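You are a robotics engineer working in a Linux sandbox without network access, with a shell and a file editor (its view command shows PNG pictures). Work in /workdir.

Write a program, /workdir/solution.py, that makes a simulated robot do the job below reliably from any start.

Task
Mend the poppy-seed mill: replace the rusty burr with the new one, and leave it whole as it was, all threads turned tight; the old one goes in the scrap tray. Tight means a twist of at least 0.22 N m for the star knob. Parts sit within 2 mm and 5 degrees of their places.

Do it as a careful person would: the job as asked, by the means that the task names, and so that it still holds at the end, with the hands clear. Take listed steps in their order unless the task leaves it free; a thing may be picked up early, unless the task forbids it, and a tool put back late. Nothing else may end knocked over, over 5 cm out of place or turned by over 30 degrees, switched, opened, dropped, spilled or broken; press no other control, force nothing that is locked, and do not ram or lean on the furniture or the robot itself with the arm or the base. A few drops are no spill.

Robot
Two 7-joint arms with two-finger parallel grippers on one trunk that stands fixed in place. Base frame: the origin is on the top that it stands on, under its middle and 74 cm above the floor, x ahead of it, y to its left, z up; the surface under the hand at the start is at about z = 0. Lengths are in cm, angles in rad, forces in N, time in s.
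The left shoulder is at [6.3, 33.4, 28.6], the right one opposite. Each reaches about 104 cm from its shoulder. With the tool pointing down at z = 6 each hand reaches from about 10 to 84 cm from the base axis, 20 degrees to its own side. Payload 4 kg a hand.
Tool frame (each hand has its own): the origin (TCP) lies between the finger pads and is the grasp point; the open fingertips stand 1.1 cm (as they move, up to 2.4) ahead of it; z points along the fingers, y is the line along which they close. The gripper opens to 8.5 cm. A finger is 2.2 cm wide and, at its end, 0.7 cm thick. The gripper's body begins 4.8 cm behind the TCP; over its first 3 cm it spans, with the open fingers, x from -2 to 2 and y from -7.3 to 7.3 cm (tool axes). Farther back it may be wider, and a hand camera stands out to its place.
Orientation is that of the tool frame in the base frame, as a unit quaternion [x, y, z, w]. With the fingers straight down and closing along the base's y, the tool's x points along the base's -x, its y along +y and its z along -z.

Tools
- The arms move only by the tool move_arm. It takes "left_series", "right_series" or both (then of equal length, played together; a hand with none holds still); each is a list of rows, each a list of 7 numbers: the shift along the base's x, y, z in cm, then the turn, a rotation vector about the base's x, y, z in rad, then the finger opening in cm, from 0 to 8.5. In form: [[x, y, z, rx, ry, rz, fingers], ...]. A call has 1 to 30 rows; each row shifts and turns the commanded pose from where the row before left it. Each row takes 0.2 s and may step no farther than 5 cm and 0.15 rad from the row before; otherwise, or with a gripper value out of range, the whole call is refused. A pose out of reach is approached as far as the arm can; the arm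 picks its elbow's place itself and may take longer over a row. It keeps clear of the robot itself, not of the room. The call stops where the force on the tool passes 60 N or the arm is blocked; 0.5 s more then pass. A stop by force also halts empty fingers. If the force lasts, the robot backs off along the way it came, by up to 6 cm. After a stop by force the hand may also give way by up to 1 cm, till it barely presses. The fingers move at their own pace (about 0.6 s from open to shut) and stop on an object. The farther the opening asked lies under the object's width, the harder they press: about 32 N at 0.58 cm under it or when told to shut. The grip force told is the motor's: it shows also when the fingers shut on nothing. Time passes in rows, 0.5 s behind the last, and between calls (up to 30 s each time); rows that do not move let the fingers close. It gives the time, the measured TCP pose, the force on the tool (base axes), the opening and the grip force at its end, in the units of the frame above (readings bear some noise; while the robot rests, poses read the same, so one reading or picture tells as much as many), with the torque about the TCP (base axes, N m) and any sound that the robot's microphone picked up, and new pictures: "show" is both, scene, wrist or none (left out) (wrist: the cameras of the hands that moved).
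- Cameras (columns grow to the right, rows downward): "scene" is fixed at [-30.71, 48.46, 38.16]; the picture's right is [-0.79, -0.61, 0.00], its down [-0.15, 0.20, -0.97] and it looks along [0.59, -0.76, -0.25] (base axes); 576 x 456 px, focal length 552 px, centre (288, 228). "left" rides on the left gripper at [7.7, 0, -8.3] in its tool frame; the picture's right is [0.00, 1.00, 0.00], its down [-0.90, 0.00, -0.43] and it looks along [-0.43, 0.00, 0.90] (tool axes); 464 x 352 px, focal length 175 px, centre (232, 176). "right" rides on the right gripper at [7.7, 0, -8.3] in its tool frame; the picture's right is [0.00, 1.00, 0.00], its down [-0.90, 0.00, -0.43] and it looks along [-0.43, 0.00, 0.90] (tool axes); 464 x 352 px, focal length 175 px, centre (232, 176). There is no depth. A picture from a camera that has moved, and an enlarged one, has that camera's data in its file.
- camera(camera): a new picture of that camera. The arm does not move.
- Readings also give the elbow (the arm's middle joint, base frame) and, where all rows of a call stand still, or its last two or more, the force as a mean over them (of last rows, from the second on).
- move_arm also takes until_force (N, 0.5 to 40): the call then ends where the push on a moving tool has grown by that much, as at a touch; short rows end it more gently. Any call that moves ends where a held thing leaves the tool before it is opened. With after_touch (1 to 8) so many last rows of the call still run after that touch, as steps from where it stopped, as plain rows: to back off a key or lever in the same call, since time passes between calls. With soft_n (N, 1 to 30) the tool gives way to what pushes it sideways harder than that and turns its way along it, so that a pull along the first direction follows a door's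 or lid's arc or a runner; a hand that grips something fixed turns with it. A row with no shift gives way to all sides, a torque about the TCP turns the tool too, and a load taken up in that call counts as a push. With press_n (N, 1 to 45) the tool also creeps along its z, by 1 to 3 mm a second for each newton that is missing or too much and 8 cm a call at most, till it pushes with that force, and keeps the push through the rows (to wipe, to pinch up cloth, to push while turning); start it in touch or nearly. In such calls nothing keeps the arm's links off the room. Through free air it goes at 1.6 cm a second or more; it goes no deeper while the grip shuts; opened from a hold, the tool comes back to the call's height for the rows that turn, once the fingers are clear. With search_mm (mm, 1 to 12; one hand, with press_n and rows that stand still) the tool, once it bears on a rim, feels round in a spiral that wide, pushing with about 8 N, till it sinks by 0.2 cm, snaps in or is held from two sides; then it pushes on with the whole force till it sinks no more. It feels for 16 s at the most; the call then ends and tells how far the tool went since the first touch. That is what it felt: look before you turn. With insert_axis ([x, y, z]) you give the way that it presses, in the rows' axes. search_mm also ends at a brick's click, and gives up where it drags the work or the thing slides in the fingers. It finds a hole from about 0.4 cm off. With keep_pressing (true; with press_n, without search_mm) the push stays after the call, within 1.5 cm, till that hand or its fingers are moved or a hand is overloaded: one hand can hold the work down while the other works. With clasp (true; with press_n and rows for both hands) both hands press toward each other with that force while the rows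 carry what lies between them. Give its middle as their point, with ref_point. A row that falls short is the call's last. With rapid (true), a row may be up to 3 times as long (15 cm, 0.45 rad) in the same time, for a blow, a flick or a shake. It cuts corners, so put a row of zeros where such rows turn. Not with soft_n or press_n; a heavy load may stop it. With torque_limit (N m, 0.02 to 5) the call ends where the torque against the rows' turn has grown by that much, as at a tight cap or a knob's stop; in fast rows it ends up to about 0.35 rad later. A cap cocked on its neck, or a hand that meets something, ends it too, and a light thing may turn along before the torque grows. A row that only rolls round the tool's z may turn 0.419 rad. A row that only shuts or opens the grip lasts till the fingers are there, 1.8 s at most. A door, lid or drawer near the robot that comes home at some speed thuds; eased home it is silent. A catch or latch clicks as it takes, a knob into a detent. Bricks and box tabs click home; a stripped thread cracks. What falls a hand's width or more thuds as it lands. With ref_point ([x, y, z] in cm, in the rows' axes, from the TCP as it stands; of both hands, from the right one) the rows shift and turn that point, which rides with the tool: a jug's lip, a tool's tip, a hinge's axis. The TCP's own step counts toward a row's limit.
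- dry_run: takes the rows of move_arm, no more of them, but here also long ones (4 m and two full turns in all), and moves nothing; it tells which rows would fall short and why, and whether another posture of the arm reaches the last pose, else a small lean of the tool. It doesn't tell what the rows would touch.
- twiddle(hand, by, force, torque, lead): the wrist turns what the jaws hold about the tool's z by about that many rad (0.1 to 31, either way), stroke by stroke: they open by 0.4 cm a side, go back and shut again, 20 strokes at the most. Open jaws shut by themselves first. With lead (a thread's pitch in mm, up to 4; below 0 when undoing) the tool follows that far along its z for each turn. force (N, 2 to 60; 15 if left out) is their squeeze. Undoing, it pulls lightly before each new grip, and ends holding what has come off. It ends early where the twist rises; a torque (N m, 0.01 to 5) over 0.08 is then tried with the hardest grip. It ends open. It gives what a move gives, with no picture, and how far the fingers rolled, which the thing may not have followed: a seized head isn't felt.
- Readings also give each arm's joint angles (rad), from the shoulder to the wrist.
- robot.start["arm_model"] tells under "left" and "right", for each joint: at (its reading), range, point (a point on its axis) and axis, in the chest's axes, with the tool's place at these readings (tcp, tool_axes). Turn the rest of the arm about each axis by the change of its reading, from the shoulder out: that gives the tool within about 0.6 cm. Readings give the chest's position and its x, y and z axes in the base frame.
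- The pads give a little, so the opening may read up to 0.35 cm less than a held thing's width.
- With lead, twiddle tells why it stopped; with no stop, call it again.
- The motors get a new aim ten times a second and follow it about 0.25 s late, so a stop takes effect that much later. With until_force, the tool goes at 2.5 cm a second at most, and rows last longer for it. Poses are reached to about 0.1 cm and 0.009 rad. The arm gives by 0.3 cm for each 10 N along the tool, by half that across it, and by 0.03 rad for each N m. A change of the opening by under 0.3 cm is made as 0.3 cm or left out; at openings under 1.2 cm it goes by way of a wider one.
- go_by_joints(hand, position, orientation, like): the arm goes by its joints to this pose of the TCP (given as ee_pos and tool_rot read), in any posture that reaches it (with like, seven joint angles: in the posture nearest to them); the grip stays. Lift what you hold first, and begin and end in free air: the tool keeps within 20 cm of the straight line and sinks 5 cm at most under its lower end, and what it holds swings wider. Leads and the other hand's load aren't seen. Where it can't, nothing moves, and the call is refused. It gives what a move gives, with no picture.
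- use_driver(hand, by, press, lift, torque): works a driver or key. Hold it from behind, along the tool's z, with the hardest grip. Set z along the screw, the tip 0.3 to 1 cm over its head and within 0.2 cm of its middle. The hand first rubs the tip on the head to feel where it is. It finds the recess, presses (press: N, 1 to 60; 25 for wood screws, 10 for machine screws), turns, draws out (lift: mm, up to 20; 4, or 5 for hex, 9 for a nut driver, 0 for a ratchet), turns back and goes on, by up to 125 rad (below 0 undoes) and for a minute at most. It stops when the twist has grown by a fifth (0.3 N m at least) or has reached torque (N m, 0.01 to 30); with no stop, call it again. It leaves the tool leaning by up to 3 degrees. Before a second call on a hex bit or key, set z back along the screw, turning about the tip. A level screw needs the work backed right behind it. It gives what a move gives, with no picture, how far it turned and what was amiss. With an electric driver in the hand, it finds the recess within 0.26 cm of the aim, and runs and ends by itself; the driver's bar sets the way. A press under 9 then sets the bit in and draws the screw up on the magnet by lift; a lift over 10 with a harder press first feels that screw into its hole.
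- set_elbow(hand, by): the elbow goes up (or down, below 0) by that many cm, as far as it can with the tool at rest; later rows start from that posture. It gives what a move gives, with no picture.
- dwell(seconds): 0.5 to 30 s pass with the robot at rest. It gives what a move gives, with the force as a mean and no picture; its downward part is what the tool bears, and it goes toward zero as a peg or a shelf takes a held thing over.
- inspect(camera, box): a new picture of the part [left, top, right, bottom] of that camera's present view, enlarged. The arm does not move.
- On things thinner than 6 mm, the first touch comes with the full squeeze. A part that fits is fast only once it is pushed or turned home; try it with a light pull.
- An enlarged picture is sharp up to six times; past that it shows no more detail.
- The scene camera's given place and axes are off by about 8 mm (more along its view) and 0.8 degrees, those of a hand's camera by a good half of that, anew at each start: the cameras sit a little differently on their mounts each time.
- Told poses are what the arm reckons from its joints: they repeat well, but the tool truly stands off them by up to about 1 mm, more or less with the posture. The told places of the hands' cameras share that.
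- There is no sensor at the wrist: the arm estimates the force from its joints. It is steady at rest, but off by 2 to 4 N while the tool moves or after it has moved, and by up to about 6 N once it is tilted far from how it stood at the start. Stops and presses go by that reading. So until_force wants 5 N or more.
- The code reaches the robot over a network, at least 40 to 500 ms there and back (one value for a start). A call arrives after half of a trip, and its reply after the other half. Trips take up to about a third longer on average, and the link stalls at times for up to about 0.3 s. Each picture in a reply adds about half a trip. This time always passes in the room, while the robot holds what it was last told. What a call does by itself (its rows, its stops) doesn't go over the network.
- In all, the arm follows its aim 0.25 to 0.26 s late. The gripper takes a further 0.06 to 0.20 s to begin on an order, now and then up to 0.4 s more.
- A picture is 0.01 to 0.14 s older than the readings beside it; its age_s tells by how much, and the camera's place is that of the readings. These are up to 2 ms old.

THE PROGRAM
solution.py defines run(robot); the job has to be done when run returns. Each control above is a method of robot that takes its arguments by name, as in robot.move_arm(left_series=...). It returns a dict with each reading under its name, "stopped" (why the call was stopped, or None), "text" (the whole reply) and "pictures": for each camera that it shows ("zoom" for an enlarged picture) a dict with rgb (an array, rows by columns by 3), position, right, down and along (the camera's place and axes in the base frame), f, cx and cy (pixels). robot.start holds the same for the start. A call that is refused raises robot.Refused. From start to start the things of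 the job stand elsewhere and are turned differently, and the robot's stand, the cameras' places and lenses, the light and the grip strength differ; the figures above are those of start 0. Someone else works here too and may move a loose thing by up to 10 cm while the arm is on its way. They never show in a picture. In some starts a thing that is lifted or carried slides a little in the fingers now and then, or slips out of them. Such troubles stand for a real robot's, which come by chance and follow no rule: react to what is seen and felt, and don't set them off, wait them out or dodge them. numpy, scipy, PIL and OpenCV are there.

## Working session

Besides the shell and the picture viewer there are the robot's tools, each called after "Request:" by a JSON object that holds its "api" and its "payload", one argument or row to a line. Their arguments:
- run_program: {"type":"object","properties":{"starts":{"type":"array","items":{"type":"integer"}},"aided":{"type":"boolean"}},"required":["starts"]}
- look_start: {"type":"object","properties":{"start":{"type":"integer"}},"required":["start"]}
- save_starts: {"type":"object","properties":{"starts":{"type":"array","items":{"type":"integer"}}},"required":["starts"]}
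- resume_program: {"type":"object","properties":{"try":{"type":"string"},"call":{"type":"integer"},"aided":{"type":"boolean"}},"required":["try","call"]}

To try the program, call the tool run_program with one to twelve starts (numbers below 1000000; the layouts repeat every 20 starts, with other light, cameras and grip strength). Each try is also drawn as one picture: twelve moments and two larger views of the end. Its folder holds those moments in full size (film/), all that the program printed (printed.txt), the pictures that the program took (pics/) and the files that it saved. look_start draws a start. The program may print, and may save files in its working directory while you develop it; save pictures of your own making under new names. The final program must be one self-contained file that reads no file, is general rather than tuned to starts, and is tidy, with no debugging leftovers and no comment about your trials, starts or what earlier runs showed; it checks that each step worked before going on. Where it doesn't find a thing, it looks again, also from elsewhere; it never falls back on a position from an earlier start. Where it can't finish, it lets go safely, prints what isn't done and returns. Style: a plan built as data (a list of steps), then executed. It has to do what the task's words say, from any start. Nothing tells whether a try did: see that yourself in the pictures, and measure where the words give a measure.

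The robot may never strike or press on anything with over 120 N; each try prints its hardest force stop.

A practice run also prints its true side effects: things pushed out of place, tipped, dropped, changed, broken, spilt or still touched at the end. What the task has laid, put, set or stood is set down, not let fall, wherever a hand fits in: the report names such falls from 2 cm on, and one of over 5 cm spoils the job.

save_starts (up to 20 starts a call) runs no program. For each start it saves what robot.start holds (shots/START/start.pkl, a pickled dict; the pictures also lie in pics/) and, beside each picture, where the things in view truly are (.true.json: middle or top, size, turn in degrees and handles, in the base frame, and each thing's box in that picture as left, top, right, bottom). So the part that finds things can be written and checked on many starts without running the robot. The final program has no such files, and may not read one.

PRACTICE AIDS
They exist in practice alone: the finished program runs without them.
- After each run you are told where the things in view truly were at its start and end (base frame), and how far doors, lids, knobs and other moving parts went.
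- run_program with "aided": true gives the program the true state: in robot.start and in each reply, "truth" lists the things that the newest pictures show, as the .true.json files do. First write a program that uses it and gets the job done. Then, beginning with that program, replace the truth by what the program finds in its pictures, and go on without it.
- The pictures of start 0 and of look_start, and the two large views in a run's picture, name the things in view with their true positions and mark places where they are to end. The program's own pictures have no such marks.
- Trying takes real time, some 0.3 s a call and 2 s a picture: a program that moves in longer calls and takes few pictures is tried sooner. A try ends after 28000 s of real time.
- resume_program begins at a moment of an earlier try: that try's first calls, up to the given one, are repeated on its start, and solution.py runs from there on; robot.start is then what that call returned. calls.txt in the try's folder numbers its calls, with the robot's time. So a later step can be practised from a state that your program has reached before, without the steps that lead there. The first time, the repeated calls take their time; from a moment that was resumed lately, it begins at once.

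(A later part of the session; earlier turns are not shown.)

View /workdir/runs/021_start608/film.png

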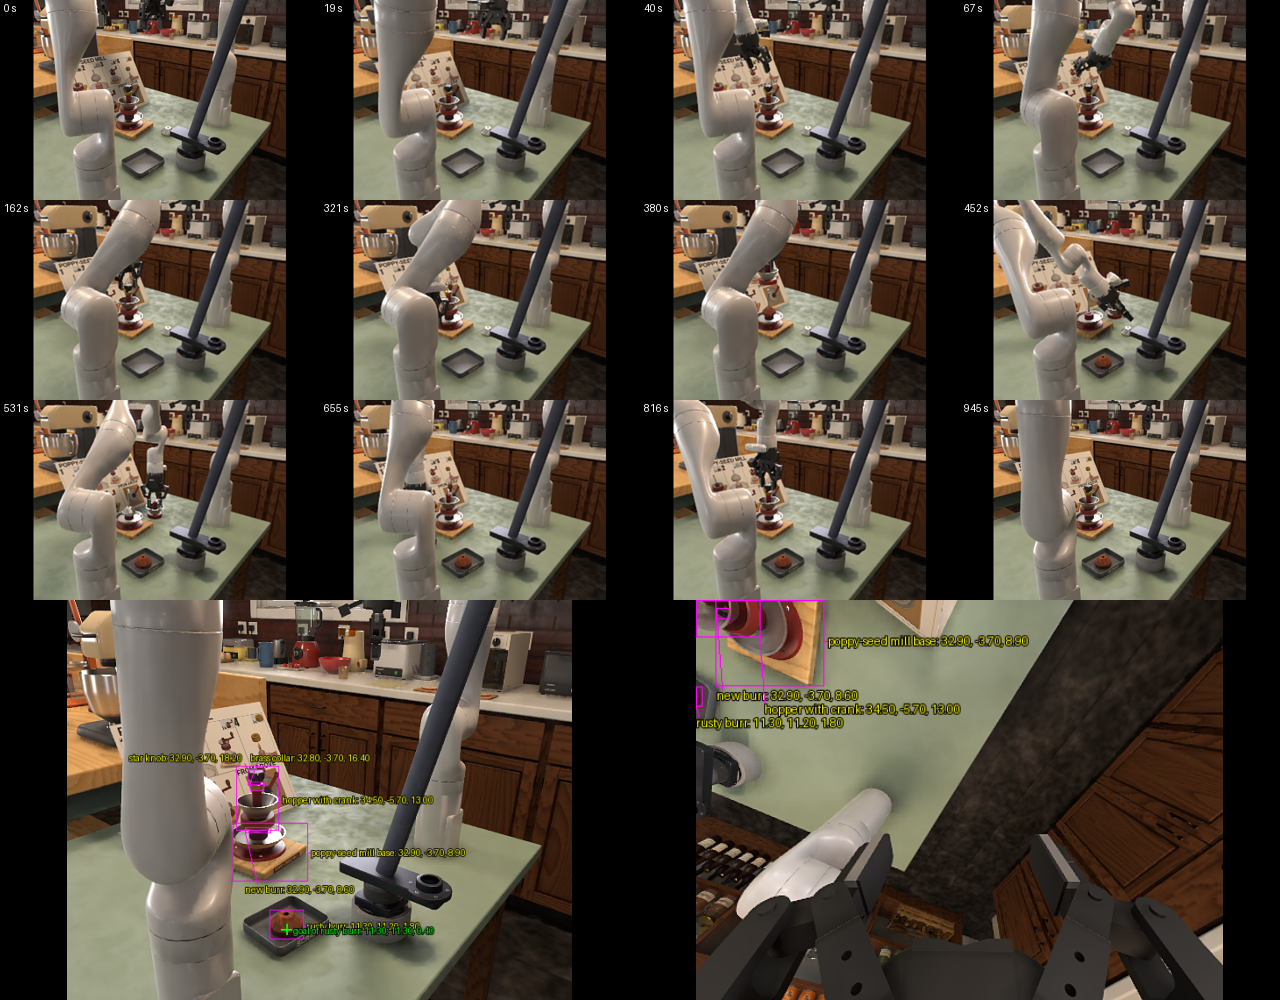

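```bash
cd /workdir; cat my/src/56_eye.py my/src/54_bench.py
```

```text
# ---------------------------------------------------------------- looking for the things

FAIR, SURE, PLAIN = 0.3, 0.55, 0.75  # merits of a fit
# How far a thing may be from where it is expected: along, then about, the base's axes.
STANDING = np.array([1.0, 1.0, 0.02, 0.002, 0.002, 0.3])
LYING = np.array([1.0, 1.0, 0.3, 0.15, 0.15, 0.3])
THREADED = np.array([0.1, 0.1, 0.4, 0.002, 0.002, 0.3])
GRIPPED = np.array([0.2, 0.2, 0.5, 0.012, 0.012, 0.1])
ASKEW_CAMERA = np.array([0, 0, 0.5, 0.01, 0.01, 0])


@dataclass
class Sighting:
    merit: float = 0.0
    frame: Frame = None
    carrier: object = None
    view: View = None


def best_of(sightings):
    return max(sightings, key=attrgetter("merit"))


def turned(frame, period):
    """A frame turned about the vertical in steps of 10 degrees, through all that looks different."""
    return [frame.moved(0, angle * UP) for angle in np.arange(0, period - 0.01, np.pi / 18)] or [frame]


def toppled(thing, place, floor):
    """The frames in which a thing may lie toppled with its middle over a place."""
    frames = []
    for tilt, spin in thing.rests:
        for heading in np.radians(np.arange(0, 360 if tilt < 180 else 1, 15)):
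            frame = Frame.at((0, 0, 0), heading, *np.radians([tilt, spin]))
            middle, lowest = frame.outer(thing.shape.middle * UP), frame.outer(thing.shape.skin)[:, 2].min()
            frames.append(frame.moved((*(place - middle)[:2], floor - lowest)))
    return frames


class Eye:
    """A hand's camera, and what is made out in its pictures."""

    MAX_ZOOM = 6

    def __init__(self, arm, bench):
        self.arm, self.bench = arm, bench
        self.mount, self.calibrated, self.table_colour = np.zeros(6), False, None
        self.first_picture = arm.robot.start["pictures"][arm.name]
        self.lens = View(self.first_picture, self.mount, None, [])
        self.offset = arm.tool.inverse().times(self.lens.told)

    def view(self, picture, subjects):
        blockers = [(hand_shape(self.arm.width), self.arm.tool), *self.bench.solids(but=subjects)]
        return View(picture, self.mount, self.table_colour, blockers)

    def overview(self):
        """A whole picture. The first one, taken over the table, tells the table's colour."""
        picture = self.arm.robot.camera(camera=self.arm.name)["pictures"][self.arm.name]
        if self.table_colour is None:
            view = self.view(picture, ())
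            pixels = view.pixels(level_shifts(18, 1) + (26, 0, 0))
            self.table_colour = np.median(view.sample(view.smooth, pixels[view.covers(pixels)][None])[0], 0)
            self.bench.carve(self.view(self.first_picture, ()))
        view = self.view(picture, ())
        self.bench.carve(view)
        return view

    def close_up(self, thing, middle, margin):
        """An enlarged picture of a thing, with a margin of so many cm round it."""
        self.lens.camera = self.arm.tool.times(self.offset)
        corners = middle + (thing.shape.reach * 0.9 + margin) * np.vstack([self.lens.camera.axes.T, -self.lens.camera.axes.T])
        pixels = np.clip(self.lens.pixels(corners), 0, self.lens.size)
        half = self.lens.size / 2 * np.clip((np.ptp(pixels, axis=0) / self.lens.size).max(), 1 / self.MAX_ZOOM, 0.95)
        centre = np.clip((pixels.min(0) + pixels.max(0)) / 2, half, self.lens.size - half)
        reply = self.arm.robot.inspect(camera=self.arm.name, box=[int(v) for v in (*(centre - half), *(centre + half))])
        return self.view(reply["pictures"]["zoom"], self.bench.with_riders(thing))

    def sight(self, view, thing, guesses, shifts, leeway, carrier=None):
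        leeway = leeway + (0 if self.calibrated else ASKEW_CAMERA)
        frame, merit = recognise(view, self.bench.body(thing), guesses, shifts, leeway)
        return Sighting(merit, turned_to_teeth(view, frame) if thing in (OLD_BURR, NEW_BURR) else frame, carrier, view)

    def close_up_at(self, thing, frame, margin):
        return self.close_up(thing, frame.outer(thing.shape.middle), margin)

    def sight_loose(self, thing):
        """Looks for a thing on the table just where it was."""
        frame, shifts = self.bench.frame(thing), level_shifts(1.2, 0.12)
        view = self.close_up_at(thing, frame, 1.5)
        sighting = self.sight(view, thing, [frame], shifts, STANDING if frame.tilt < TOPPLED else LYING)
        if sighting.merit < PLAIN and frame.tilt < TOPPLED and thing.shape.period:
            return best_of([sighting, self.sight_standing(view, thing, frame.place, shifts)])
        return sighting

    def sight_standing(self, view, thing, spot, shifts):
        """Looks for a thing that stands near a spot, however it is turned."""
        heading = (self.bench.whereabouts(thing) or ORIGIN).heading - thing.shape.period / 2
        rough = self.sight(view, thing, turned(Frame.at(spot, heading), thing.shape.period), shifts, STANDING)
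        guesses = turned(rough.frame.moved(0, (heading - rough.frame.heading) * UP), thing.shape.period)
        return best_of([rough, self.sight(view, thing, guesses, level_shifts(0.2, 0.1), STANDING)])

    def sight_threaded(self, part):
        """Looks for a part on the spindle."""
        seat = Frame.at(self.bench.frame(MILL).outer(part.seat * UP))
        view = self.close_up(part, seat.outer(part.shape.middle * UP), 1.0 + np.hypot(*part.shape.middle[:2]))
        sighting = self.sight(view, part, turned(seat, part.shape.period), np.arange(0, 0.9, 0.2)[:, None] * UP,
                              THREADED, MILL)
        height = sighting.frame.place[2] - part.seat
        sighting.frame = Frame.at(seat.place + UP * height * (height > 0.3 and self.calibrated), sighting.frame.heading)
        return sighting

    def sight_held(self, part):
        """Looks for a part between the fingers."""
        frame = self.bench.frame(part)
        guesses = turned(frame, part.shape.period) if part is KNOB and frame.tilt < TOPPLED else [frame]
        return self.sight(self.close_up_at(part, frame, 1.0), part, guesses, np.arange(-1, 0.35, 0.1)[:, None] * UP,
                          GRIPPED if frame.tilt < TOPPLED else LYING * 0.5, self.arm)

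    def scan(self, thing):
        """Looks for a thing in all of the present view."""
        best = self.sight_threaded(thing) if self.fits_on_spindle(thing) else Sighting()
        view = self.overview()
        places = likely_places(view, thing, self.bench.whereabouts(thing))
        for place in [place for place in places if self.may_lie_at(thing, place, view)][:4]:
            if best.merit < PLAIN:
                best = best_of([best, self.sight_near(thing, place)])
        return best

    def fits_on_spindle(self, thing):
        """Whether the parts that it rests on, and no others, are on the mill."""
        if not isinstance(thing, Part) or not self.bench.knows(MILL):
            return False
        below = [part.seat for part in self.bench.with_riders(MILL)[1:] if part is not thing]
        return sorted(below) == [part.seat for part in (OLD_BURR, HOPPER, COLLAR) if part.seat < thing.seat]

    def may_lie_at(self, thing, place, view):
        """Whether a place is on the table, in plain sight, and taken neither by the robot nor by another part."""
        hand, tool = view.blockers[0]
        taken = [(self.arm.shoulder * (x, y, 0), 4 + thing.patch[2]) for x, y in ((0, 0), (1, 1), (1, -1))]
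        taken += [(self.bench.frame(part).place, 0.7 * part.patch[2]) for part in self.bench.others([thing])
                  if isinstance(part, Part) and self.bench.carrier(part) is None]
        return (self.bench.table()[cell_of(place)]
                and not hand.hides(tool.inner(place[None]), tool.inner(view.camera.place))[0]
                and all(np.hypot(*(middle - place)[:2]) > radius for middle, radius in taken))

    def sight_near(self, thing, place):
        """Looks for a thing, standing or toppled, round a place where its colour showed."""
        _, height, radius = thing.patch
        reach = 0.8 + 0.4 * radius
        view = self.close_up(thing, place + height * UP, reach + 1)
        shifts = level_shifts(reach, reach / 12)
        sightings = [Sighting()]
        may_have_fallen = thing.rests and self.bench.whereabouts(thing)
        for floor in (0.0, TRAY_FLOOR, BOARD_TOP, DISH_FLOOR) if may_have_fallen else (0.0,):
            spot = place + floor * (view.camera.place - place - height * UP) / (view.camera.place[2] - height)
            if floor == self.bench.floor(spot) or not may_have_fallen:
                sightings.append(self.sight_standing(view, thing, spot, shifts))
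                if may_have_fallen and sightings[-1].merit < PLAIN:
                    sightings.append(self.sight(view, thing, toppled(thing, spot, floor), shifts, LYING))
                    sightings[-1].merit *= 0.85
        for sighting in sightings[1:]:
            sighting.merit *= standing_out(view, self.bench.body(thing), sighting.frame)
        return best_of(sightings)

    def see(self, thing):
        """Measures anew where a thing is. Raises Trouble where it doesn't show."""
        carrier = self.bench.carrier(thing)
        sighting = (self.sight_held if carrier is self.arm else self.sight_threaded if carrier else self.sight_loose)(thing)
        if carrier is None and sighting.merit < SURE and (elsewhere := self.scan(thing)).merit > SURE:
            sighting = elsewhere
        shift = np.hypot(*(sighting.frame.place - self.bench.frame(thing).place)[:2])
        if sighting.merit < (SURE if carrier is None and self.calibrated and shift > 0.3 else FAIR):
            if carrier is not self.arm:
                self.bench.lose(thing)
            raise Trouble(f"the {thing.name} doesn't show where it should")
        self.bench.put(thing, sighting.frame, sighting.carrier)
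        if sighting.carrier is MILL:
            self.bench.first_headings.setdefault(thing.seat, self.bench.own_frame(thing).heading)
        return sighting

    def calibrate(self, sightings):
        """Finds how the camera sits on its mount from several sightings of the mill."""
        if len(sightings) < 2:
            raise Trouble("there are too few views of the mill")
        mount, quality = calibrate([s.view for s in sightings], self.bench.body(MILL), [s.frame for s in sightings])
        if quality < FAIR:
            raise Trouble("the views of the mill don't agree")
        self.mount, self.calibrated = mount, True


# ---------------------------------------------------------------- what is known of the table

TALLEST = 27       # what hasn't been seen yet is taken to stand this high
TOPPLED = 0.35     # a part that leans by more than this doesn't stand
ORIGIN = Frame.at((0, 0, 0))


class Bench:
    """Where the things of the job are, and how high anything else may stand."""

    def __init__(self):
        self.places = {part: (MILL, Frame.at(part.seat * UP)) for part in (OLD_BURR, HOPPER, COLLAR, KNOB)}
        self.last_seen = {}
        self.first_headings = {}  # for each seat on the mill, how the part first seen there was turned
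        self.tops = np.full(ROOM_SHAPE[:2], TALLEST)

    def carrier(self, thing):
        """The mill or the arm that a thing rides on, if any."""
        return self.places.get(thing, (None,))[0]

    def knows(self, thing):
        return thing in self.places and (self.carrier(thing) is not MILL or MILL in self.places)

    def frame_of(self, carrier):
        return ORIGIN if carrier is None else self.frame(MILL) if carrier is MILL else carrier.tool

    def own_frame(self, thing):
        """Where a thing is on its carrier."""
        return self.places[thing][1]

    def frame(self, thing):
        return self.frame_of(self.carrier(thing)).times(self.own_frame(thing))

    def put(self, thing, frame, carrier=None):
        if carrier is None:
            self.tops[np.linalg.norm(CELLS - frame.place[:2], axis=-1) < 1.3 * thing.patch[2] + 2.5] = 0
            if frame.tilt < TOPPLED:
                frame = Frame.at((*frame.place[:2], self.floor(frame.place) * isinstance(thing, Part)), frame.heading)
        self.places[thing] = carrier, self.frame_of(carrier).inverse().times(frame)

    def lose(self, thing):
        if self.knows(thing):
            self.last_seen[thing] = self.frame(thing)
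        self.places.pop(thing, None)

    def whereabouts(self, thing):
        """Where a thing is or was last, if it has ever been seen."""
        return self.frame(thing) if self.knows(thing) else self.last_seen.get(thing)

    def with_riders(self, thing):
        return [thing, *(part for part in self.places if self.carrier(part) is thing)]

    def body(self, thing):
        return [(thing.shape, ORIGIN), *((part.shape, self.own_frame(part)) for part in self.with_riders(thing)[1:])]

    def others(self, but):
        return [thing for thing in self.places if thing not in but and self.knows(thing)]

    def solids(self, but):
        return [(thing.shape, self.frame(thing)) for thing in self.others(but)]

    def posts(self, but=()):
        """Upright cylinders round all that isn't in a hand."""
        return [(x, y, radius, z + radius) for thing in self.others(but) if self.carrier(thing) in (None, MILL)
                for x, y, z, radius in thing.balls(self.frame(thing))]

    def floor(self, place):
        """The height at which a loose part lies at a place."""
        for thing, half_x, half_y, height in ((TRAY, 5.5, 4.75, TRAY_FLOOR), (MILL, 7.5, 7.5, BOARD_TOP)):
            if self.knows(thing) and (np.abs(self.frame(thing).inner(place)[:2]) < (half_x, half_y)).all():
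                return DISH_FLOOR if thing is MILL and np.hypot(*self.frame(MILL).inner(place)[:2]) < 5.5 else height
        return 0.0

    def stands_free(self, part):
        frame = self.frame(part)
        return self.carrier(part) is None and frame.tilt < TOPPLED and self.floor(frame.place) == 0

    def in_tray(self, part):
        return self.carrier(part) is None and self.floor(self.frame(part).outer(part.shape.middle)) == TRAY_FLOOR

    def carve(self, view):
        """Nothing stands as high as a point through which the bare table shows."""
        bare = cv2.erode(view.colours["table"], np.ones((3, 3)))
        for level in range(TALLEST):
            pixels = view.pixels(np.dstack([CELLS, np.full(ROOM_SHAPE[:2], level)]))
            free = (view.sample(bare, pixels) > 0.6) & view.covers(pixels)
            self.tops[free] = np.minimum(self.tops[free], level)

    def table(self):
        """The cells of the table: the least rectangle round the bare part."""
        labels, count = ndimage.label(ndimage.binary_opening(self.tops == 0, iterations=2))
        if count == 0:
            return np.ones(ROOM_SHAPE[:2], bool)
        bare = np.argwhere(labels == np.bincount(labels[labels > 0]).argmax())
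        corners = cv2.boxPoints(cv2.minAreaRect(bare[:, ::-1].astype(np.float32)))
        return cv2.fillConvexPoly(np.zeros(ROOM_SHAPE[:2], np.uint8), np.round(corners).astype(np.int32), 1) > 0

    def heights(self):
        return self.tops * self.table()

    def free_spots(self, part, awkwardness, count=5):
        """Places near the mill where a part can stand with room round it, and how unhandy each is."""
        room = ndimage.distance_transform_edt(self.tops == 0)
        for thing in self.others([part]):
            spare = 4.0 if thing in (NEW_BURR, TRAY) else 0.0
            for x, y, _, radius in thing.balls(self.frame(thing)):
                room = np.minimum(room, np.linalg.norm(CELLS - (x, y), axis=-1) - radius - spare)
        cost = (awkwardness + 0.03 * np.linalg.norm(CELLS - self.frame(MILL).place[:2], axis=-1)
                + 0.2 * np.maximum(1.3 * part.patch[2] + 4 - room, 0)
                + 0.1 * np.maximum(14 - ndimage.distance_transform_edt(self.table()), 0))
        cost[room < part.patch[2] + 1.5] = np.inf
        spots, costs = [], []
        while len(spots) < count and np.isfinite(cost.min()):
            spots.append(np.append(CELLS.reshape(-1, 2)[cost.argmin()], 0.0))
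            costs.append(cost.min())
            cost[np.linalg.norm(CELLS - spots[-1][:2], axis=-1) < 8] = np.inf
        if not spots:
            raise Trouble(f"there is no room for the {part.name}")
        return np.array(spots), np.array(costs) - costs[0]
```

```bash
cd /workdir; cat my/src/52_fit.py my/src/41_models.py
```

```text
# ---------------------------------------------------------------- fitting shapes to pictures
# A body is a list of (shape, frame) that stand together, the frames being relative to the body's.

class Hidden(Trouble):
    """Too little of a thing shows in a picture."""


def placed(body, frame):
    return [(shape, frame.times(own)) for shape, own in body]


class Match:
    """The edges found in a view near where a body's edges should show."""

    WORTH = 25  # how many independent measurements they count as

    def __init__(self, view, body, frame, spread):
        points, self.normals, self.shares = view.contour(placed(body, frame))
        if len(points) < 20:
            raise Hidden("too little of it shows")
        self.view, self.points = view, frame.inner(points)
        pixels, scale = view.pixels(points), view.scale(points)
        spread = max(spread * np.median(scale), 1.2)
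        self.offsets, self.clear = view.edges_near(pixels, self.normals, spread)
        self.found = pixels + self.offsets[:, None] * self.normals
        self.noise = np.hypot(0.4, 0.025 * scale)
        self.outlier = np.maximum(0.6 * spread, self.noise)

    def misfits(self, frame):
        gaps = ((self.view.pixels(frame.outer(self.points)) - self.found) * self.normals).sum(1)
        return np.arctan(gaps / self.outlier) * self.outlier / self.noise * np.sqrt(self.clear * self.WORTH * self.shares)

    @property
    def quality(self):
        return self.shares @ (self.clear * np.exp(-0.5 * (self.offsets / (2 * self.noise)) ** 2))


def refine(view, body, start, leeway, expected=None, spread=0.3):
    """The frame near `start` at which the body's edges fit best, and how well (0 to 1).

    `leeway` tells how far it may plausibly be from the expected frame: along and about the base's axes.
    """
    expected, leeway, about = expected or start, np.maximum(leeway, 1e-5), body[0][0].middle * UP
    change = np.concatenate([start.outer(about) - expected.outer(about),
                             Rotation.from_matrix(start.axes @ expected.axes.T).as_rotvec()]) / leeway

    def frame_of(change):
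        return expected.moved(*np.split(change * leeway, 2), about)

    for share in (1, 0.6, 0.4, 0.3, 0.3):
        try:
            match = Match(view, body, frame_of(change), spread * share)
        except Hidden:
            return start, 0.0
        change = least_squares(lambda c: np.concatenate([match.misfits(frame_of(c)), c]), change, max_nfev=8).x
    return frame_of(change), match.quality


def colour_score(view, body, frame, shifts):
    """The share of the body's surface that shows its own colour, for each shift of its frame."""
    solids = placed(body, frame)
    points = np.concatenate([own.outer(shape.skin) for shape, own in solids])
    names = np.concatenate([shape.colours for shape, _ in solids])
    every = np.flatnonzero(names != "mirror")[::2 * len(solids)]
    shown = every[view.shows(points[every], solids)]
    total = sum(view.colour_at(name, points[shown][names[shown] == name] + shifts[:, None]).sum(1)
                for name in set(names[shown]))
    return total / max(len(shown), 1) + np.zeros(len(shifts))


def edge_score(view, body, frame, shifts, blur):
    """How well the body's edges run along the picture's, for each shift of its frame."""
    points, normals, shares = view.contour(placed(body, frame))
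    if len(points) < 20:
        return np.zeros(len(shifts))
    grain = cv2.GaussianBlur(view.grain, (0, 0), max(blur * np.median(view.scale(points)), 0.5))
    twice = np.column_stack([normals[:, 0] ** 2 - normals[:, 1] ** 2, 2 * normals[:, 0] * normals[:, 1]])
    pixels = view.pixels(points + shifts[:, None])
    return ((view.sample(grain, pixels) * twice).sum(2) * view.covers(pixels)) @ shares


def recognise(view, body, guesses, shifts, leeway):
    """The best fit that grows from any of the guessed frames with any of the shifts, and its merit (0 to 1)."""
    scores = np.array([edge_score(view, body, guess, shifts, 0.06) + 0.3 * colour_score(view, body, guess, shifts)
                       for guess in guesses])
    fits = []
    for _ in range(3 + len(guesses) // 30):
        guess, shift = np.unravel_index(scores.argmax(), scores.shape)
        scores[guess, np.linalg.norm(shifts - shifts[shift], axis=1) < 0.3] = -1
        frame, quality = refine(view, body, guesses[guess].moved(shifts[shift]), leeway, spread=0.15)
        fits.append((frame, quality * min(1.0, 0.3 + 1.4 * colour_score(view, body, frame, np.zeros((1, 3)))[0])))
    return max(fits, key=itemgetter(1))


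def turned_to_teeth(view, frame):
    """A burr's frame, turned so that its x axis points to a tooth as the ripple of its rim shows them."""
    angles = np.radians(np.arange(360))
    outward = np.array([flat(angle) for angle in angles])
    rim = frame.outer(2.79 * outward + 1.1 * UP)
    steps = view.pixels(rim + outward @ frame.axes.T) - view.pixels(rim)
    offsets, clear = view.edges_near(view.pixels(rim), unit(steps), 3)
    ripple = offsets / np.linalg.norm(steps, axis=1)
    ripple = np.clip(ripple - ndimage.median_filter(ripple, 41, mode="wrap"), -0.04, 0.04) * clear * view.shows(rim)
    phase = np.angle(ripple @ np.exp(2j * np.pi * angles / TOOTH))
    return frame.times(Frame.at((0, 0, 0), phase / (2 * np.pi) * TOOTH))


def standing_out(view, body, frame):
    """How plainly a body lies in sight (0 to 1): unhidden, and with bare table or known things round its outline."""
    points, eye = np.concatenate([own.outer(shape.skin) for shape, own in placed(body, frame)]), view.camera.place
    shadow = eye + (points - eye) * eye[2] / np.maximum(eye[2] - points[:, 2:], 1.0)
    outward = np.array([flat(angle) for angle in np.arange(48) * np.pi / 24])
    band = (shadow.mean(0) + outward * (((shadow - shadow.mean(0)) @ outward.T).max(0)[:, None] + 0.5)) * (1, 1, 0)
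    hidden = view.covers(view.pixels(band)) & ~view.shows(band)
    bare = np.where(hidden, 0.6, view.colour_at("table", band[None])[0]).mean()
    return min(1.0, 1.5 * bare) * min(1.0, 1.5 * view.shows(points[::4]).mean())


def likely_places(view, thing, near=None):
    """Places where a patch of a thing's colour lies with table around it, the likeliest first."""
    colour, height, radius = thing.patch
    step = min(radius / 4, 0.5)
    cells = np.stack(np.meshgrid(np.arange(-10, 80, step), np.arange(-70, 70, step), [height], indexing="ij"), -1)[:, :, 0]
    apart = np.linalg.norm(level_shifts(1.7 * radius + 2, step), axis=1)
    apart = apart.reshape(int(np.sqrt(len(apart))), -1)

    def share(name, area):
        return cv2.filter2D(view.colour_at(name, cells).astype(np.float32), -1, area / area.sum(),
                            borderType=cv2.BORDER_CONSTANT)

    around = (apart > 1.4 * radius + 1) & (apart < 1.7 * radius + 2)
    scores = (share(colour, apart < radius) - 0.7 * share(colour, around)) * (0.15 + share("table", around))
    if near is not None:
        scores *= 1 + np.exp(-(np.linalg.norm(cells[..., :2] - near.place[:2], axis=-1) / 15) ** 2)
    peaks = np.argwhere((scores == ndimage.maximum_filter(scores, int(3 * radius / step))) & (scores > 0.05))
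    return [cells[i, j] * (1, 1, 0) for i, j in sorted(peaks, key=lambda peak: -scores[tuple(peak)])]


def level_shifts(reach, step):
    across = np.arange(-round(reach / step), round(reach / step) + 1) * step
    return np.stack(np.meshgrid(across, across, [0.0]), -1).reshape(-1, 3)


def calibrate(views, body, frames):
    """The mount of a hand's camera that makes several views of one upright body agree."""
    leeway = np.array([0.5] * 3 + [0.01] * 3 + [1.0, 1.0, 0.1] + [0.05] * (3 * len(views)))
    start = Frame.at(np.mean([frame.place for frame in frames], 0) * (1, 1, 0), frames[0].heading)

    def frames_of(change):
        change = change * leeway
        for view in views:
            view.remount(change[:6])
        return [start.moved(sway + (*change[6:8], 0), UP * change[8]) for sway in change[9:].reshape(-1, 3)]

    def misfits(change):
        return np.concatenate([match.misfits(frame) for match, frame in zip(matches, frames_of(change))] + [change])

    change = np.zeros(len(leeway))
    for spread in (0.1, 0.1, 0.06):
        matches = [Match(view, body, frame, spread) for view, frame in zip(views, frames)]
        for match in matches:
            match.outlier = match.outlier * (1 if change.any() else 10)
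        change = least_squares(misfits, change, max_nfev=10).x
        frames = frames_of(change)
    return change[:6] * leeway[:6], min(Match(view, body, frame, 0.06).quality for view, frame in zip(views, frames))


def burr_shape(cone, faces):
    return Shape(
        sections=[(faces, [(0.45, 0.2), (0.45, 0), (2.8, 0), (2.8, 0.2)]),
                  (cone, [(0.45, 0.1), (2.8, 0.1), (2.8, 1.1), (1.3, 2.7), (0.45, 2.7)]),
                  (faces, [(0.45, 2.6), (1.3, 2.6), (1.2, 2.8), (0.45, 2.8)])],
        edges=[ring(1.2, 2.8), ring(0.44, 2.8), ring(2.79, 1.1), ring(2.79, 0)])


NEW_SHAPE, OLD_SHAPE = burr_shape("mirror", "grey"), burr_shape("rust", "rust")
MILL_SHAPE = Shape(
    sections=[("red", [(0, 2.0), (5.7, 2.0), (5.6, 2.7), (3.6, 3.1), (3.6, 4.7), (0, 4.7)]),
              ("mirror", [(0, 4.6), (5.0, 4.6), (5.79, 5.97), (5.46, 5.97), (4.9, 4.93), (0, 4.93)]),
              ("red", [(0, 4.9), (2.0, 4.9), (2.0, 7.2), (0, 7.2)]),
              ("mirror", [(0, 7.2), (0.4, 7.2), (0.4, 17.7), (0.3, 17.8), (0, 17.8)])],
    blocks=[("wood", (-7.4, -7.4, 0.4), (7.4, 7.4, 1.7))],
    edges=[ring(5.79, 5.97), ring(5.46, 5.97), ring(4.9, 4.93), ring(2.0, 7.2), ring(0.3, 17.8),
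           *square(7.47, 7.47, 1.7, 0.8)],
    period=np.pi / 2)
HOPPER_SHAPE = Shape(
    sections=[("red", [(2.9, 0), (3.58, 0), (3.58, 2.0), (2.3, 2.2), (1.8, 2.2), (2.9, 0)]),
              ("mirror", [(1.9, 2.2), (2.3, 2.2), (4.3, 5.15), (3.97, 5.15), (1.9, 2.2)]),
              ("red", [(0.45, 1.8), (1.0, 1.8), (1.0, 7.55), (0.45, 7.55)])],
    blocks=[("red", (0.9, -0.64, 5.5), (9.3, 0.64, 5.9)), ("wood", (7.6, -0.9, 5.9), (9.4, 0.9, 9.6))],
    edges=[ring(4.3, 5.15), ring(3.97, 5.15), ring(1.0, 7.5), ring(0.47, 7.52), ring(3.58, 0.2)],
    handle=[line((1.5, y, 5.85), (7, y, 5.85), 30) for y in (-0.66, 0.66)],
    period=2 * np.pi)
COLLAR_SHAPE = Shape(
    sections=[("brass", [(0.45, 0), (1.3, 0), (1.3, 1.2), (0.45, 1.2)])],
    edges=[ring(1.3, 1.11), ring(0.45, 1.15), ring(1.3, 0.08), ring(0.45, 0.05)])
KNOB_SHAPE = Shape(
    sections=[("black", [(0.4, 0), (1.0, 0), (1.0, 1.0), (1.55, 1.1), (1.65, 1.3), (1.65, 1.7), (1.65, 2.2),
                         (1.35, 2.5), (0, 2.5)])],
    edges=[ring(1.0, 0.05)],
    handle=[ring(1.5, 2.5, 0.2), ring(1.79, 2.18, 0.23), ring(1.79, 1.3, 0.23)],
    period=np.pi / 3)
TRAY_SHAPE = Shape(
    blocks=[("grey", (-5.3, -4.6, 0), (5.3, 4.6, 0.4)),
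            *(("grey", (x - 0.1, -4.0, 0), (x + 0.1, 4.0, 2.1)) for x in (-5.4, 5.4)),
            *(("grey", (-4.8, y - 0.1, 0), (4.8, y + 0.1, 2.1)) for y in (-4.65, 4.65))],
    edges=square(5.57, 4.82, 2.2, 1.1),
    period=np.pi)


def hand_shape(width):
    """The parts of a gripper that its camera sees, in the tool frame."""
    blocks = [("grey", (-2.4, -4.5, -7), (2.4, 4.5, -4.6))]
    for half, thick, back, short in ((1.25, 1.0, -1.8, -0.1), (1.5, 2.2, -3, 1.6), (2.2, 5.0, -6, 3.6)):
        front = tip_ahead(width) - short
        blocks += [("grey", (-half, width / 2 - 0.1, back), (half, width / 2 + thick, front)),
                   ("grey", (-half, -width / 2 - thick, back), (half, 0.1 - width / 2, front))]
    return Shape(blocks=blocks)


@dataclass(frozen=True, eq=False)
class Thing:
    name: str
    shape: Shape
    bulk: tuple          # balls (x, y, z, radius) that cover it
    patch: tuple         # what it looks like from afar: colour, height, radius
    rests: tuple = ()    # how it may lie when it has toppled: tilt and spin, in degrees

    def balls(self, frame):
        return [(*frame.outer(ball[:3]), ball[3]) for ball in self.bulk]


@dataclass(frozen=True, eq=False)
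class Part(Thing):
    seat: float = 0.0    # the height of its underside on the mill
    mouth: float = 0.0   # how far up in it the bore begins
    waist: tuple = ()    # where it is taken: height, width, and how far the fingertips reach below that
    belt: tuple = ()     # the height and width at which it is taken when it has toppled
    lean: float = 0.0    # of the hand, so that the spindle passes in front of the gripper's body
    keyed: float = 0.0   # where its heading on the mill matters: the least turn after which it looks the same


SPINDLE_TOP = 17.8
THREAD_PITCH = 1.25  # mm
TOOTH = np.pi / 9    # the turn from one tooth of a burr to the next; three make one side of its hexagon
BURR_LEAN = np.radians(41)
TRAY_FLOOR, BOARD_TOP, DISH_FLOOR = 0.4, 1.7, 4.9
BURR = dict(bulk=[(0, 0, 0.8, 2.6)], seat=7.2, waist=(0.55, 5.6, 0.85), belt=(0.55, 5.6), lean=BURR_LEAN,
            keyed=TOOTH, rests=[(133, 0), (180, 0), (90, 0)])
MILL = Thing("mill", MILL_SHAPE, patch=("wood", 1.7, 8.5),
             bulk=[(0, 0, -5.8, 7.5), *((x, y, -1.3, 3.0) for x in (-4.8, 4.8) for y in (-4.8, 4.8)),
                   (0, 0, 0.2, 5.8), (0, 0, 5.2, 2.0), (0, 0, 17.3, 0.5)])
TRAY = Thing("scrap tray", TRAY_SHAPE, patch=("grey", 1.0, 5.0),
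             bulk=[(x, y, 1.6, 0.6) for wall in TRAY_SHAPE.edges for x, y, _ in wall[1::5]])
KNOB = Part("star knob", KNOB_SHAPE, [(0, 0, 1.0, 1.8)], ("black", 1.8, 1.6), seat=17.0, waist=(1.75, 3.4, 1.05),
            belt=(1.75, 3.4), rests=[(tilt, spin) for tilt in (55, 90, 180) for spin in (0, 30)])
COLLAR = Part("brass collar", COLLAR_SHAPE, [(0, 0, 0.5, 1.3)], ("brass", 0.9, 1.3), seat=15.8,
              waist=(0.6, 2.6, 0.45), belt=(0.6, 2.6), rests=[(90, 0)])
HOPPER = Part("hopper", HOPPER_SHAPE, [(0, 0, 3.0, 4.3), (5.5, 0, 5.2, 1.3), (8.5, 0, 8.0, 1.6)], ("red", 3.5, 4.3),
              seat=8.2, mouth=1.8, waist=(6.6, 1.9, 1.5), belt=(1.0, 7.1), keyed=2 * np.pi,
              rests=[(82, -60), (82, 60)])
OLD_BURR = Part("rusty burr", OLD_SHAPE, patch=("rust", 1.6, 2.6), **BURR)
NEW_BURR = Part("new burr", NEW_SHAPE, patch=("grey", 2.2, 2.0), **BURR)
```

```bash
cd /workdir; grep -l "slipped out" runs/01[0-9]_*/printed.txt runs/021*/printed.txt; cat my/lg.sh; cat my/dev2.py | head -90
```

```text
runs/016_start101/printed.txt
runs/016_start102/printed.txt
runs/016_start105/printed.txt
runs/016_start110/printed.txt
runs/018_start311/printed.txt
runs/019_start400/printed.txt
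runs/019_start406/printed.txt
runs/019_start411/printed.txt
runs/021_start604/printed.txt
runs/021_start606/printed.txt
runs/021_start608/printed.txt
#!/bin/bash
# lg.sh run pattern before after
f=$(ls -d /workdir/runs/*_start$1 | tail -1)/log.txt
grep -m${5:-1} -B$3 -A$4 "$2" $f | sed 's/ q\[[^]]*\]//; s/np.float64//; s/the force on the tool changed by as much as was asked.*/TOUCH/; s/stopped in row/row/; s/ hand)/)/; s/[{}'"'"']//g' | cut -c1-${W:-165}


# ================= dev wrapper
import pickle as _pk, builtins as _bi, time as _time, traceback as _tb
_LOG=open('log.txt','w'); _EV=[]; _S=[]; _R=[None]
def _log(*a): _bi.print(*a,file=_LOG,flush=True)
def print(*a): _log('>>>',*a); _EV.append(f"{_R[0].last['clock']:.0f}s "+' '.join(map(str,a)))
_TN={MILL:('poppy-seed mill base',17.8),NEW_BURR:('new burr',2.8),OLD_BURR:('rusty burr',2.8),HOPPER:('hopper with crank',9.6),COLLAR:('brass collar',1.2),KNOB:('star knob',2.5),TRAY:('scrap tray',2.2)}
_SN={t.shape:t.name for t in _TN}
class Logged:
    def __init__(s,r):
        s._r=r; s.start=r.start; s.Refused=r.Refused; s.truth={}; s.meta=[]; s.tag=''; s.n=0; s._t(r.start); s.last=r.start
    def _t(s,rep):
        for t in rep.get('truth',[]) or []: s.truth[t['name']]=t
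    def __getattr__(s,k):
        f=getattr(s._r,k)
        def g(**kw):
            try: rep=f(**kw)
            except s.Refused as e: _log('REFUSED',k,e); raise
            s._t(rep); s.n+=1
            if 'left_ee_pos' in rep: s.last=rep
            for name,p in rep.get('pictures',{}).items():
                p['index']=len(s.meta)
                s.meta.append(dict(tag=s.tag,n=s.n,cam=kw.get('camera'),truth={t['name']:t for t in rep.get('truth',[]) or []},known=dict(s.truth),c={a:b for a,b in p.items() if a!='rgb'},read={a:b for a,b in s.last.items() if a.startswith(('left','right'))}))
            if k not in('camera','inspect','dry_run'):
                h=kw.get('hand') or ('left' if 'left_series' in kw else 'right')
                o={a:(np.round(b,2).tolist() if a!='hand' and not isinstance(b,str) else b) for a,b in kw.items() if 'series' not in a and a not in('hand','orientation','like','insert_axis')}
                ex={a:b for a,b in rep.items() if not(a.startswith(('left','right','chest','stopped')) or a in('clock','text','truth','pictures'))}
                ps=pose_of(np.zeros(3),Rotation.from_quat(rep[h+'_tool_rot']).as_matrix())
                _log(f"  #{s.n} {rep['clock']} {k[:4]} {h[0]} {o or ''} -> {rep[h+'_ee_pos']} h{np.degrees(ps[3]):.0f} l{np.degrees(ps[4]):.0f} F{rep[h+'_ft_force']} Tz{rep[h+'_ft_torque'][2]} w{rep[h+'_gripper_width']}/{rep[h+'_finger_force']:.0f} q{np.round(rep[h+'_joint angles'],1).tolist()} {(rep['stopped'] or '')[:110]} {ex or ''}")
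            return rep
        return g
_view=Eye.view
def _v(self,picture,subjects):
    v=_view(self,picture,subjects); v.index=picture.get('index'); v.width=self.arm.width; return v
Eye.view=_v
_sight=Eye.sight
def _s(self,view,thing,guesses,shifts,leeway,carrier=None):
    t0=_time.process_time(); r=_sight(self,view,thing,guesses,shifts,leeway,carrier); name,ht=_TN[thing]
    t=_R[0].meta[view.index]['truth'].get(name); err=None; txt=''
    if t:
        y=np.radians(t['yaw']); c=np.array(t['centre'],float)
        if t.get('tilt',0)<15:
            err=r.frame.place-(c-[0,0,ht/2]-(2.62*flat(y) if thing is HOPPER else 0))
            txt=f"err {np.round(err,2).tolist()}"+(f" yaw {np.degrees(wrap(r.frame.heading-y,thing.shape.period)):.1f}" if thing.shape.period else f" teeth {np.degrees(wrap(r.frame.heading-y,TOOTH)):.1f}" if 'burr' in name else '')
        else: txt=f"TRUE {t['centre']} tilt {t['tilt']} yaw {t['yaw']}"
    pl=lambda so:[(_SN.get(sh,'hand'),f.place,f.axes) for sh,f in so]
    _S.append(dict(index=view.index,thing=thing.name,guesses=[(g.place,g.axes) for g in guesses],shifts=shifts,leeway=leeway,body=pl(self.bench.body(thing)),blockers=pl(view.blockers),width=view.width,mount=self.mount,colour=self.table_colour,cal=self.calibrated,
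        carrier='hand' if carrier is self.arm else 'mill' if carrier else 'loose',merit=r.merit,frame=(r.frame.place,r.frame.axes),err=err,truth=t,step=_R[0].tag))
    _log(f"    S{len(_S)-1} p{view.index} {thing.name} {_S[-1]['carrier']} g{len(guesses)} merit {r.merit:.2f} at {np.round(r.frame.place,2).tolist()} tilt {np.degrees(r.frame.tilt):.1f} {txt} {_time.process_time()-t0:.1f}s")
    return r
Eye.sight=_s
_cal=Eye.calibrate
def _c(self,s): _cal(self,s); _log('CAL',self.arm.name,len(s),np.round(self.mount[:3],2),np.round(np.degrees(self.mount[3:]),2))
Eye.calibrate=_c
_route=Crew.route
def _r(self,arm,planner,stops):
    t0=_time.process_time(); r=_route(self,arm,planner,stops)
    _log('    route',arm.name[0],len(stops),r and (round(r.cost,2),np.round(r.way[-1],1).tolist(),'cruise',round(r.way[0,2]),bool(r.fresh_start)),f'{_time.process_time()-t0:.1f}s'); return r
Crew.route=_r
_co=Job.carry_out
def _carry(self,step):
    _R[0].tag=step.words; _R[0].job=self; _log('=====',step.words); return _co(self,step)
Job.carry_out=_carry
_run=run
def run(robot):
    r=_R[0]=Logged(robot)
    try: _run(r)
    except Exception: print('CRASH',_tb.format_exc()[-900:])
    finally:
        _pk.dump(r.meta,open('meta.pkl','wb')); _pk.dump(_S,open('sights.pkl','wb')); np.save('tops.npy',r.job.bench.tops)
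        _bi.print('\n'.join(e[:200] if 'CRASH' not in e else e for e in [e for e in _EV if "injected" not in e][-22:]))
_near=Eye.sight_near
def _n(self,thing,place):
    r=_near(self,thing,place); _log(f"    NEAR {thing.name} {np.round(place[:2],1).tolist()} -> {r.merit:.2f}"+(f" {np.round(r.frame.place,1).tolist()} tilt {np.degrees(r.frame.tilt):.0f}" if r.frame else '')); return r
Eye.sight_near=_n
```

```bash
cd /workdir; for f in runs/016_start10{1,2,5} runs/016_start110 runs/018_start311 runs/019_start{400,406,411}; do echo == $f; grep -B3 "^>>> .*slipped out" $f/log.txt | grep -v "route\|S[0-9]* p" | sed 's/ q\[[^]]*\]//; s/np.float64//' | cut -c1-150; done
```

```text
== runs/016_start101
  #154 457.4 move l  -> [51.96, 4.95, 7.31] h-90 l-0 F[-0.6, 0.5, -0.4] Tz-0.32 w3.96/0  
  #155 458.6 move l  -> [51.96, 4.96, 7.3] h-90 l-0 F[-0.9, 0.3, -0.1] Tz-0.39 w1.89/37  
  #156 461.3 move l {'until_force': 15} -> [52.06, 4.95, 13.16] h-90 l0 F[-1.1, 1.1, 0.9] Tz-0.13 w0.0/29 stopped in row 12 (left hand): the held thin
>>> put the hopper back: it slipped out of the fingers
== runs/016_start102
  #84 345.4 move l {'until_force': 15} -> [16.26, -9.99, 23.17] h-0 l0 F[0.3, 2.5, -0.6] Tz0.11 w2.48/44  
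  #85 347.8 move l  -> [26.95, -16.33, 23.15] h38 l0 F[-0.5, 2.5, 0.5] Tz0.16 w0.0/34 stopped in row 6 (left hand): the held thing left the tool; the 
>>> set the brass collar aside: it slipped out of the fingers
== runs/016_start105
  #165 521.8 move r {'until_force': 15} -> [39.26, 9.32, 22.79] h150 l41 F[-0.5, -1.2, -1.7] Tz-0.33 w5.61/39  
  #166 527.3 move r  -> [53.59, 1.79, 14.5] h30 l41 F[2.0, 0.3, -0.3] Tz0.26 w0.0/32 stopped in row 21 (right hand): the held thing left the tool; the
>>> seat the new burr: it slipped out of the fingers
== runs/016_start110
  #198 542.8 move l  -> [27.03, 5.2, 3.84] h160 l0 F[1.7, -0.7, 0.9] Tz0.04 w7.72/0  
  #199 544.5 move l  -> [27.11, 5.21, 4.14] h160 l-0 F[2.2, 1.9, 8.2] Tz0.13 w5.59/34  
  #200 547.4 move l {'until_force': 15} -> [26.94, 5.17, 9.84] h160 l-0 F[0.4, 0.1, -0.9] Tz0.14 w1.6/3 stopped in row 13 (left hand): the held thing 
>>> lay the rusty burr in the scrap tray: it slipped out of the fingers
--
  #244 656.9 move l {'until_force': 15} -> [26.21, 11.89, 10.71] h3 l-28 F[-0.9, -1.6, -3.2] Tz-0.14 w5.47/33  
  #245 661.0 move l  -> [23.58, 11.97, 10.72] h98 l11 F[0.6, 0.3, 0.4] Tz0.02 w0.0/27 stopped in row 15 (left hand): the held thing left the tool; the
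>>> lay the rusty burr in the scrap tray: it slipped out of the fingers
== runs/018_start311
  #167 504.4 move r  -> [44.92, 14.11, 7.42] h114 l0 F[-0.4, -0.9, 1.0] Tz0.12 w4.05/0  
  #168 505.7 move r  -> [44.88, 14.11, 7.42] h114 l0 F[-1.9, -1.3, 1.0] Tz0.1 w1.88/29  
  #169 508.0 move r {'until_force': 15} -> [44.9, 14.14, 12.01] h114 l0 F[1.8, 2.5, 1.5] Tz0.16 w0.0/22 stopped in row 10 (right hand): the held thing
>>> put the hopper back: it slipped out of the fingers
== runs/019_start400
  #164 528.6 move l  -> [59.02, 8.89, 7.43] h-60 l-0 F[0.7, 0.3, 2.7] Tz-0.23 w4.05/0  
  #165 530.0 move l  -> [59.0, 8.89, 7.4] h-60 l-0 F[0.2, -0.1, 3.3] Tz-0.25 w1.89/30  
  #166 531.9 move l {'until_force': 15} -> [59.01, 8.85, 10.62] h-60 l0 F[1.0, -0.8, -0.3] Tz0.16 w0.0/22 stopped in row 7 (left hand): the held thing
>>> put the hopper back: it slipped out of the fingers
== runs/019_start406
  #194 593.9 move r  -> [33.03, 16.0, 2.4] h-90 l0 F[2.2, 1.9, 0.2] Tz-0.06 w4.67/0  
  #195 595.3 move r  -> [33.03, 16.02, 2.45] h-90 l0 F[1.9, 1.8, 1.7] Tz0.01 w2.48/43  
  #196 597.3 move r {'until_force': 15} -> [32.99, 15.98, 6.04] h-90 l0 F[0.3, 1.5, -1.1] Tz0.07 w0.0/32 stopped in row 8 (right hand): the held thing
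>>> put the brass collar back: it slipped out of the fingers
== runs/019_start411
  #169 507.4 move r {'until_force': 15} -> [30.82, -17.16, 14.41] h-120 l0 F[-0.4, 0.8, -5.7] Tz-0.12 w1.88/44  
  #170 509.6 move r  -> [29.14, -14.33, 28.15] h-136 l-0 F[-0.6, -0.2, -0.3] Tz0.02 w0.0/33 stopped in row 8 (right hand): the held thing left the too
>>> put the hopper back: it slipped out of the fingers
```

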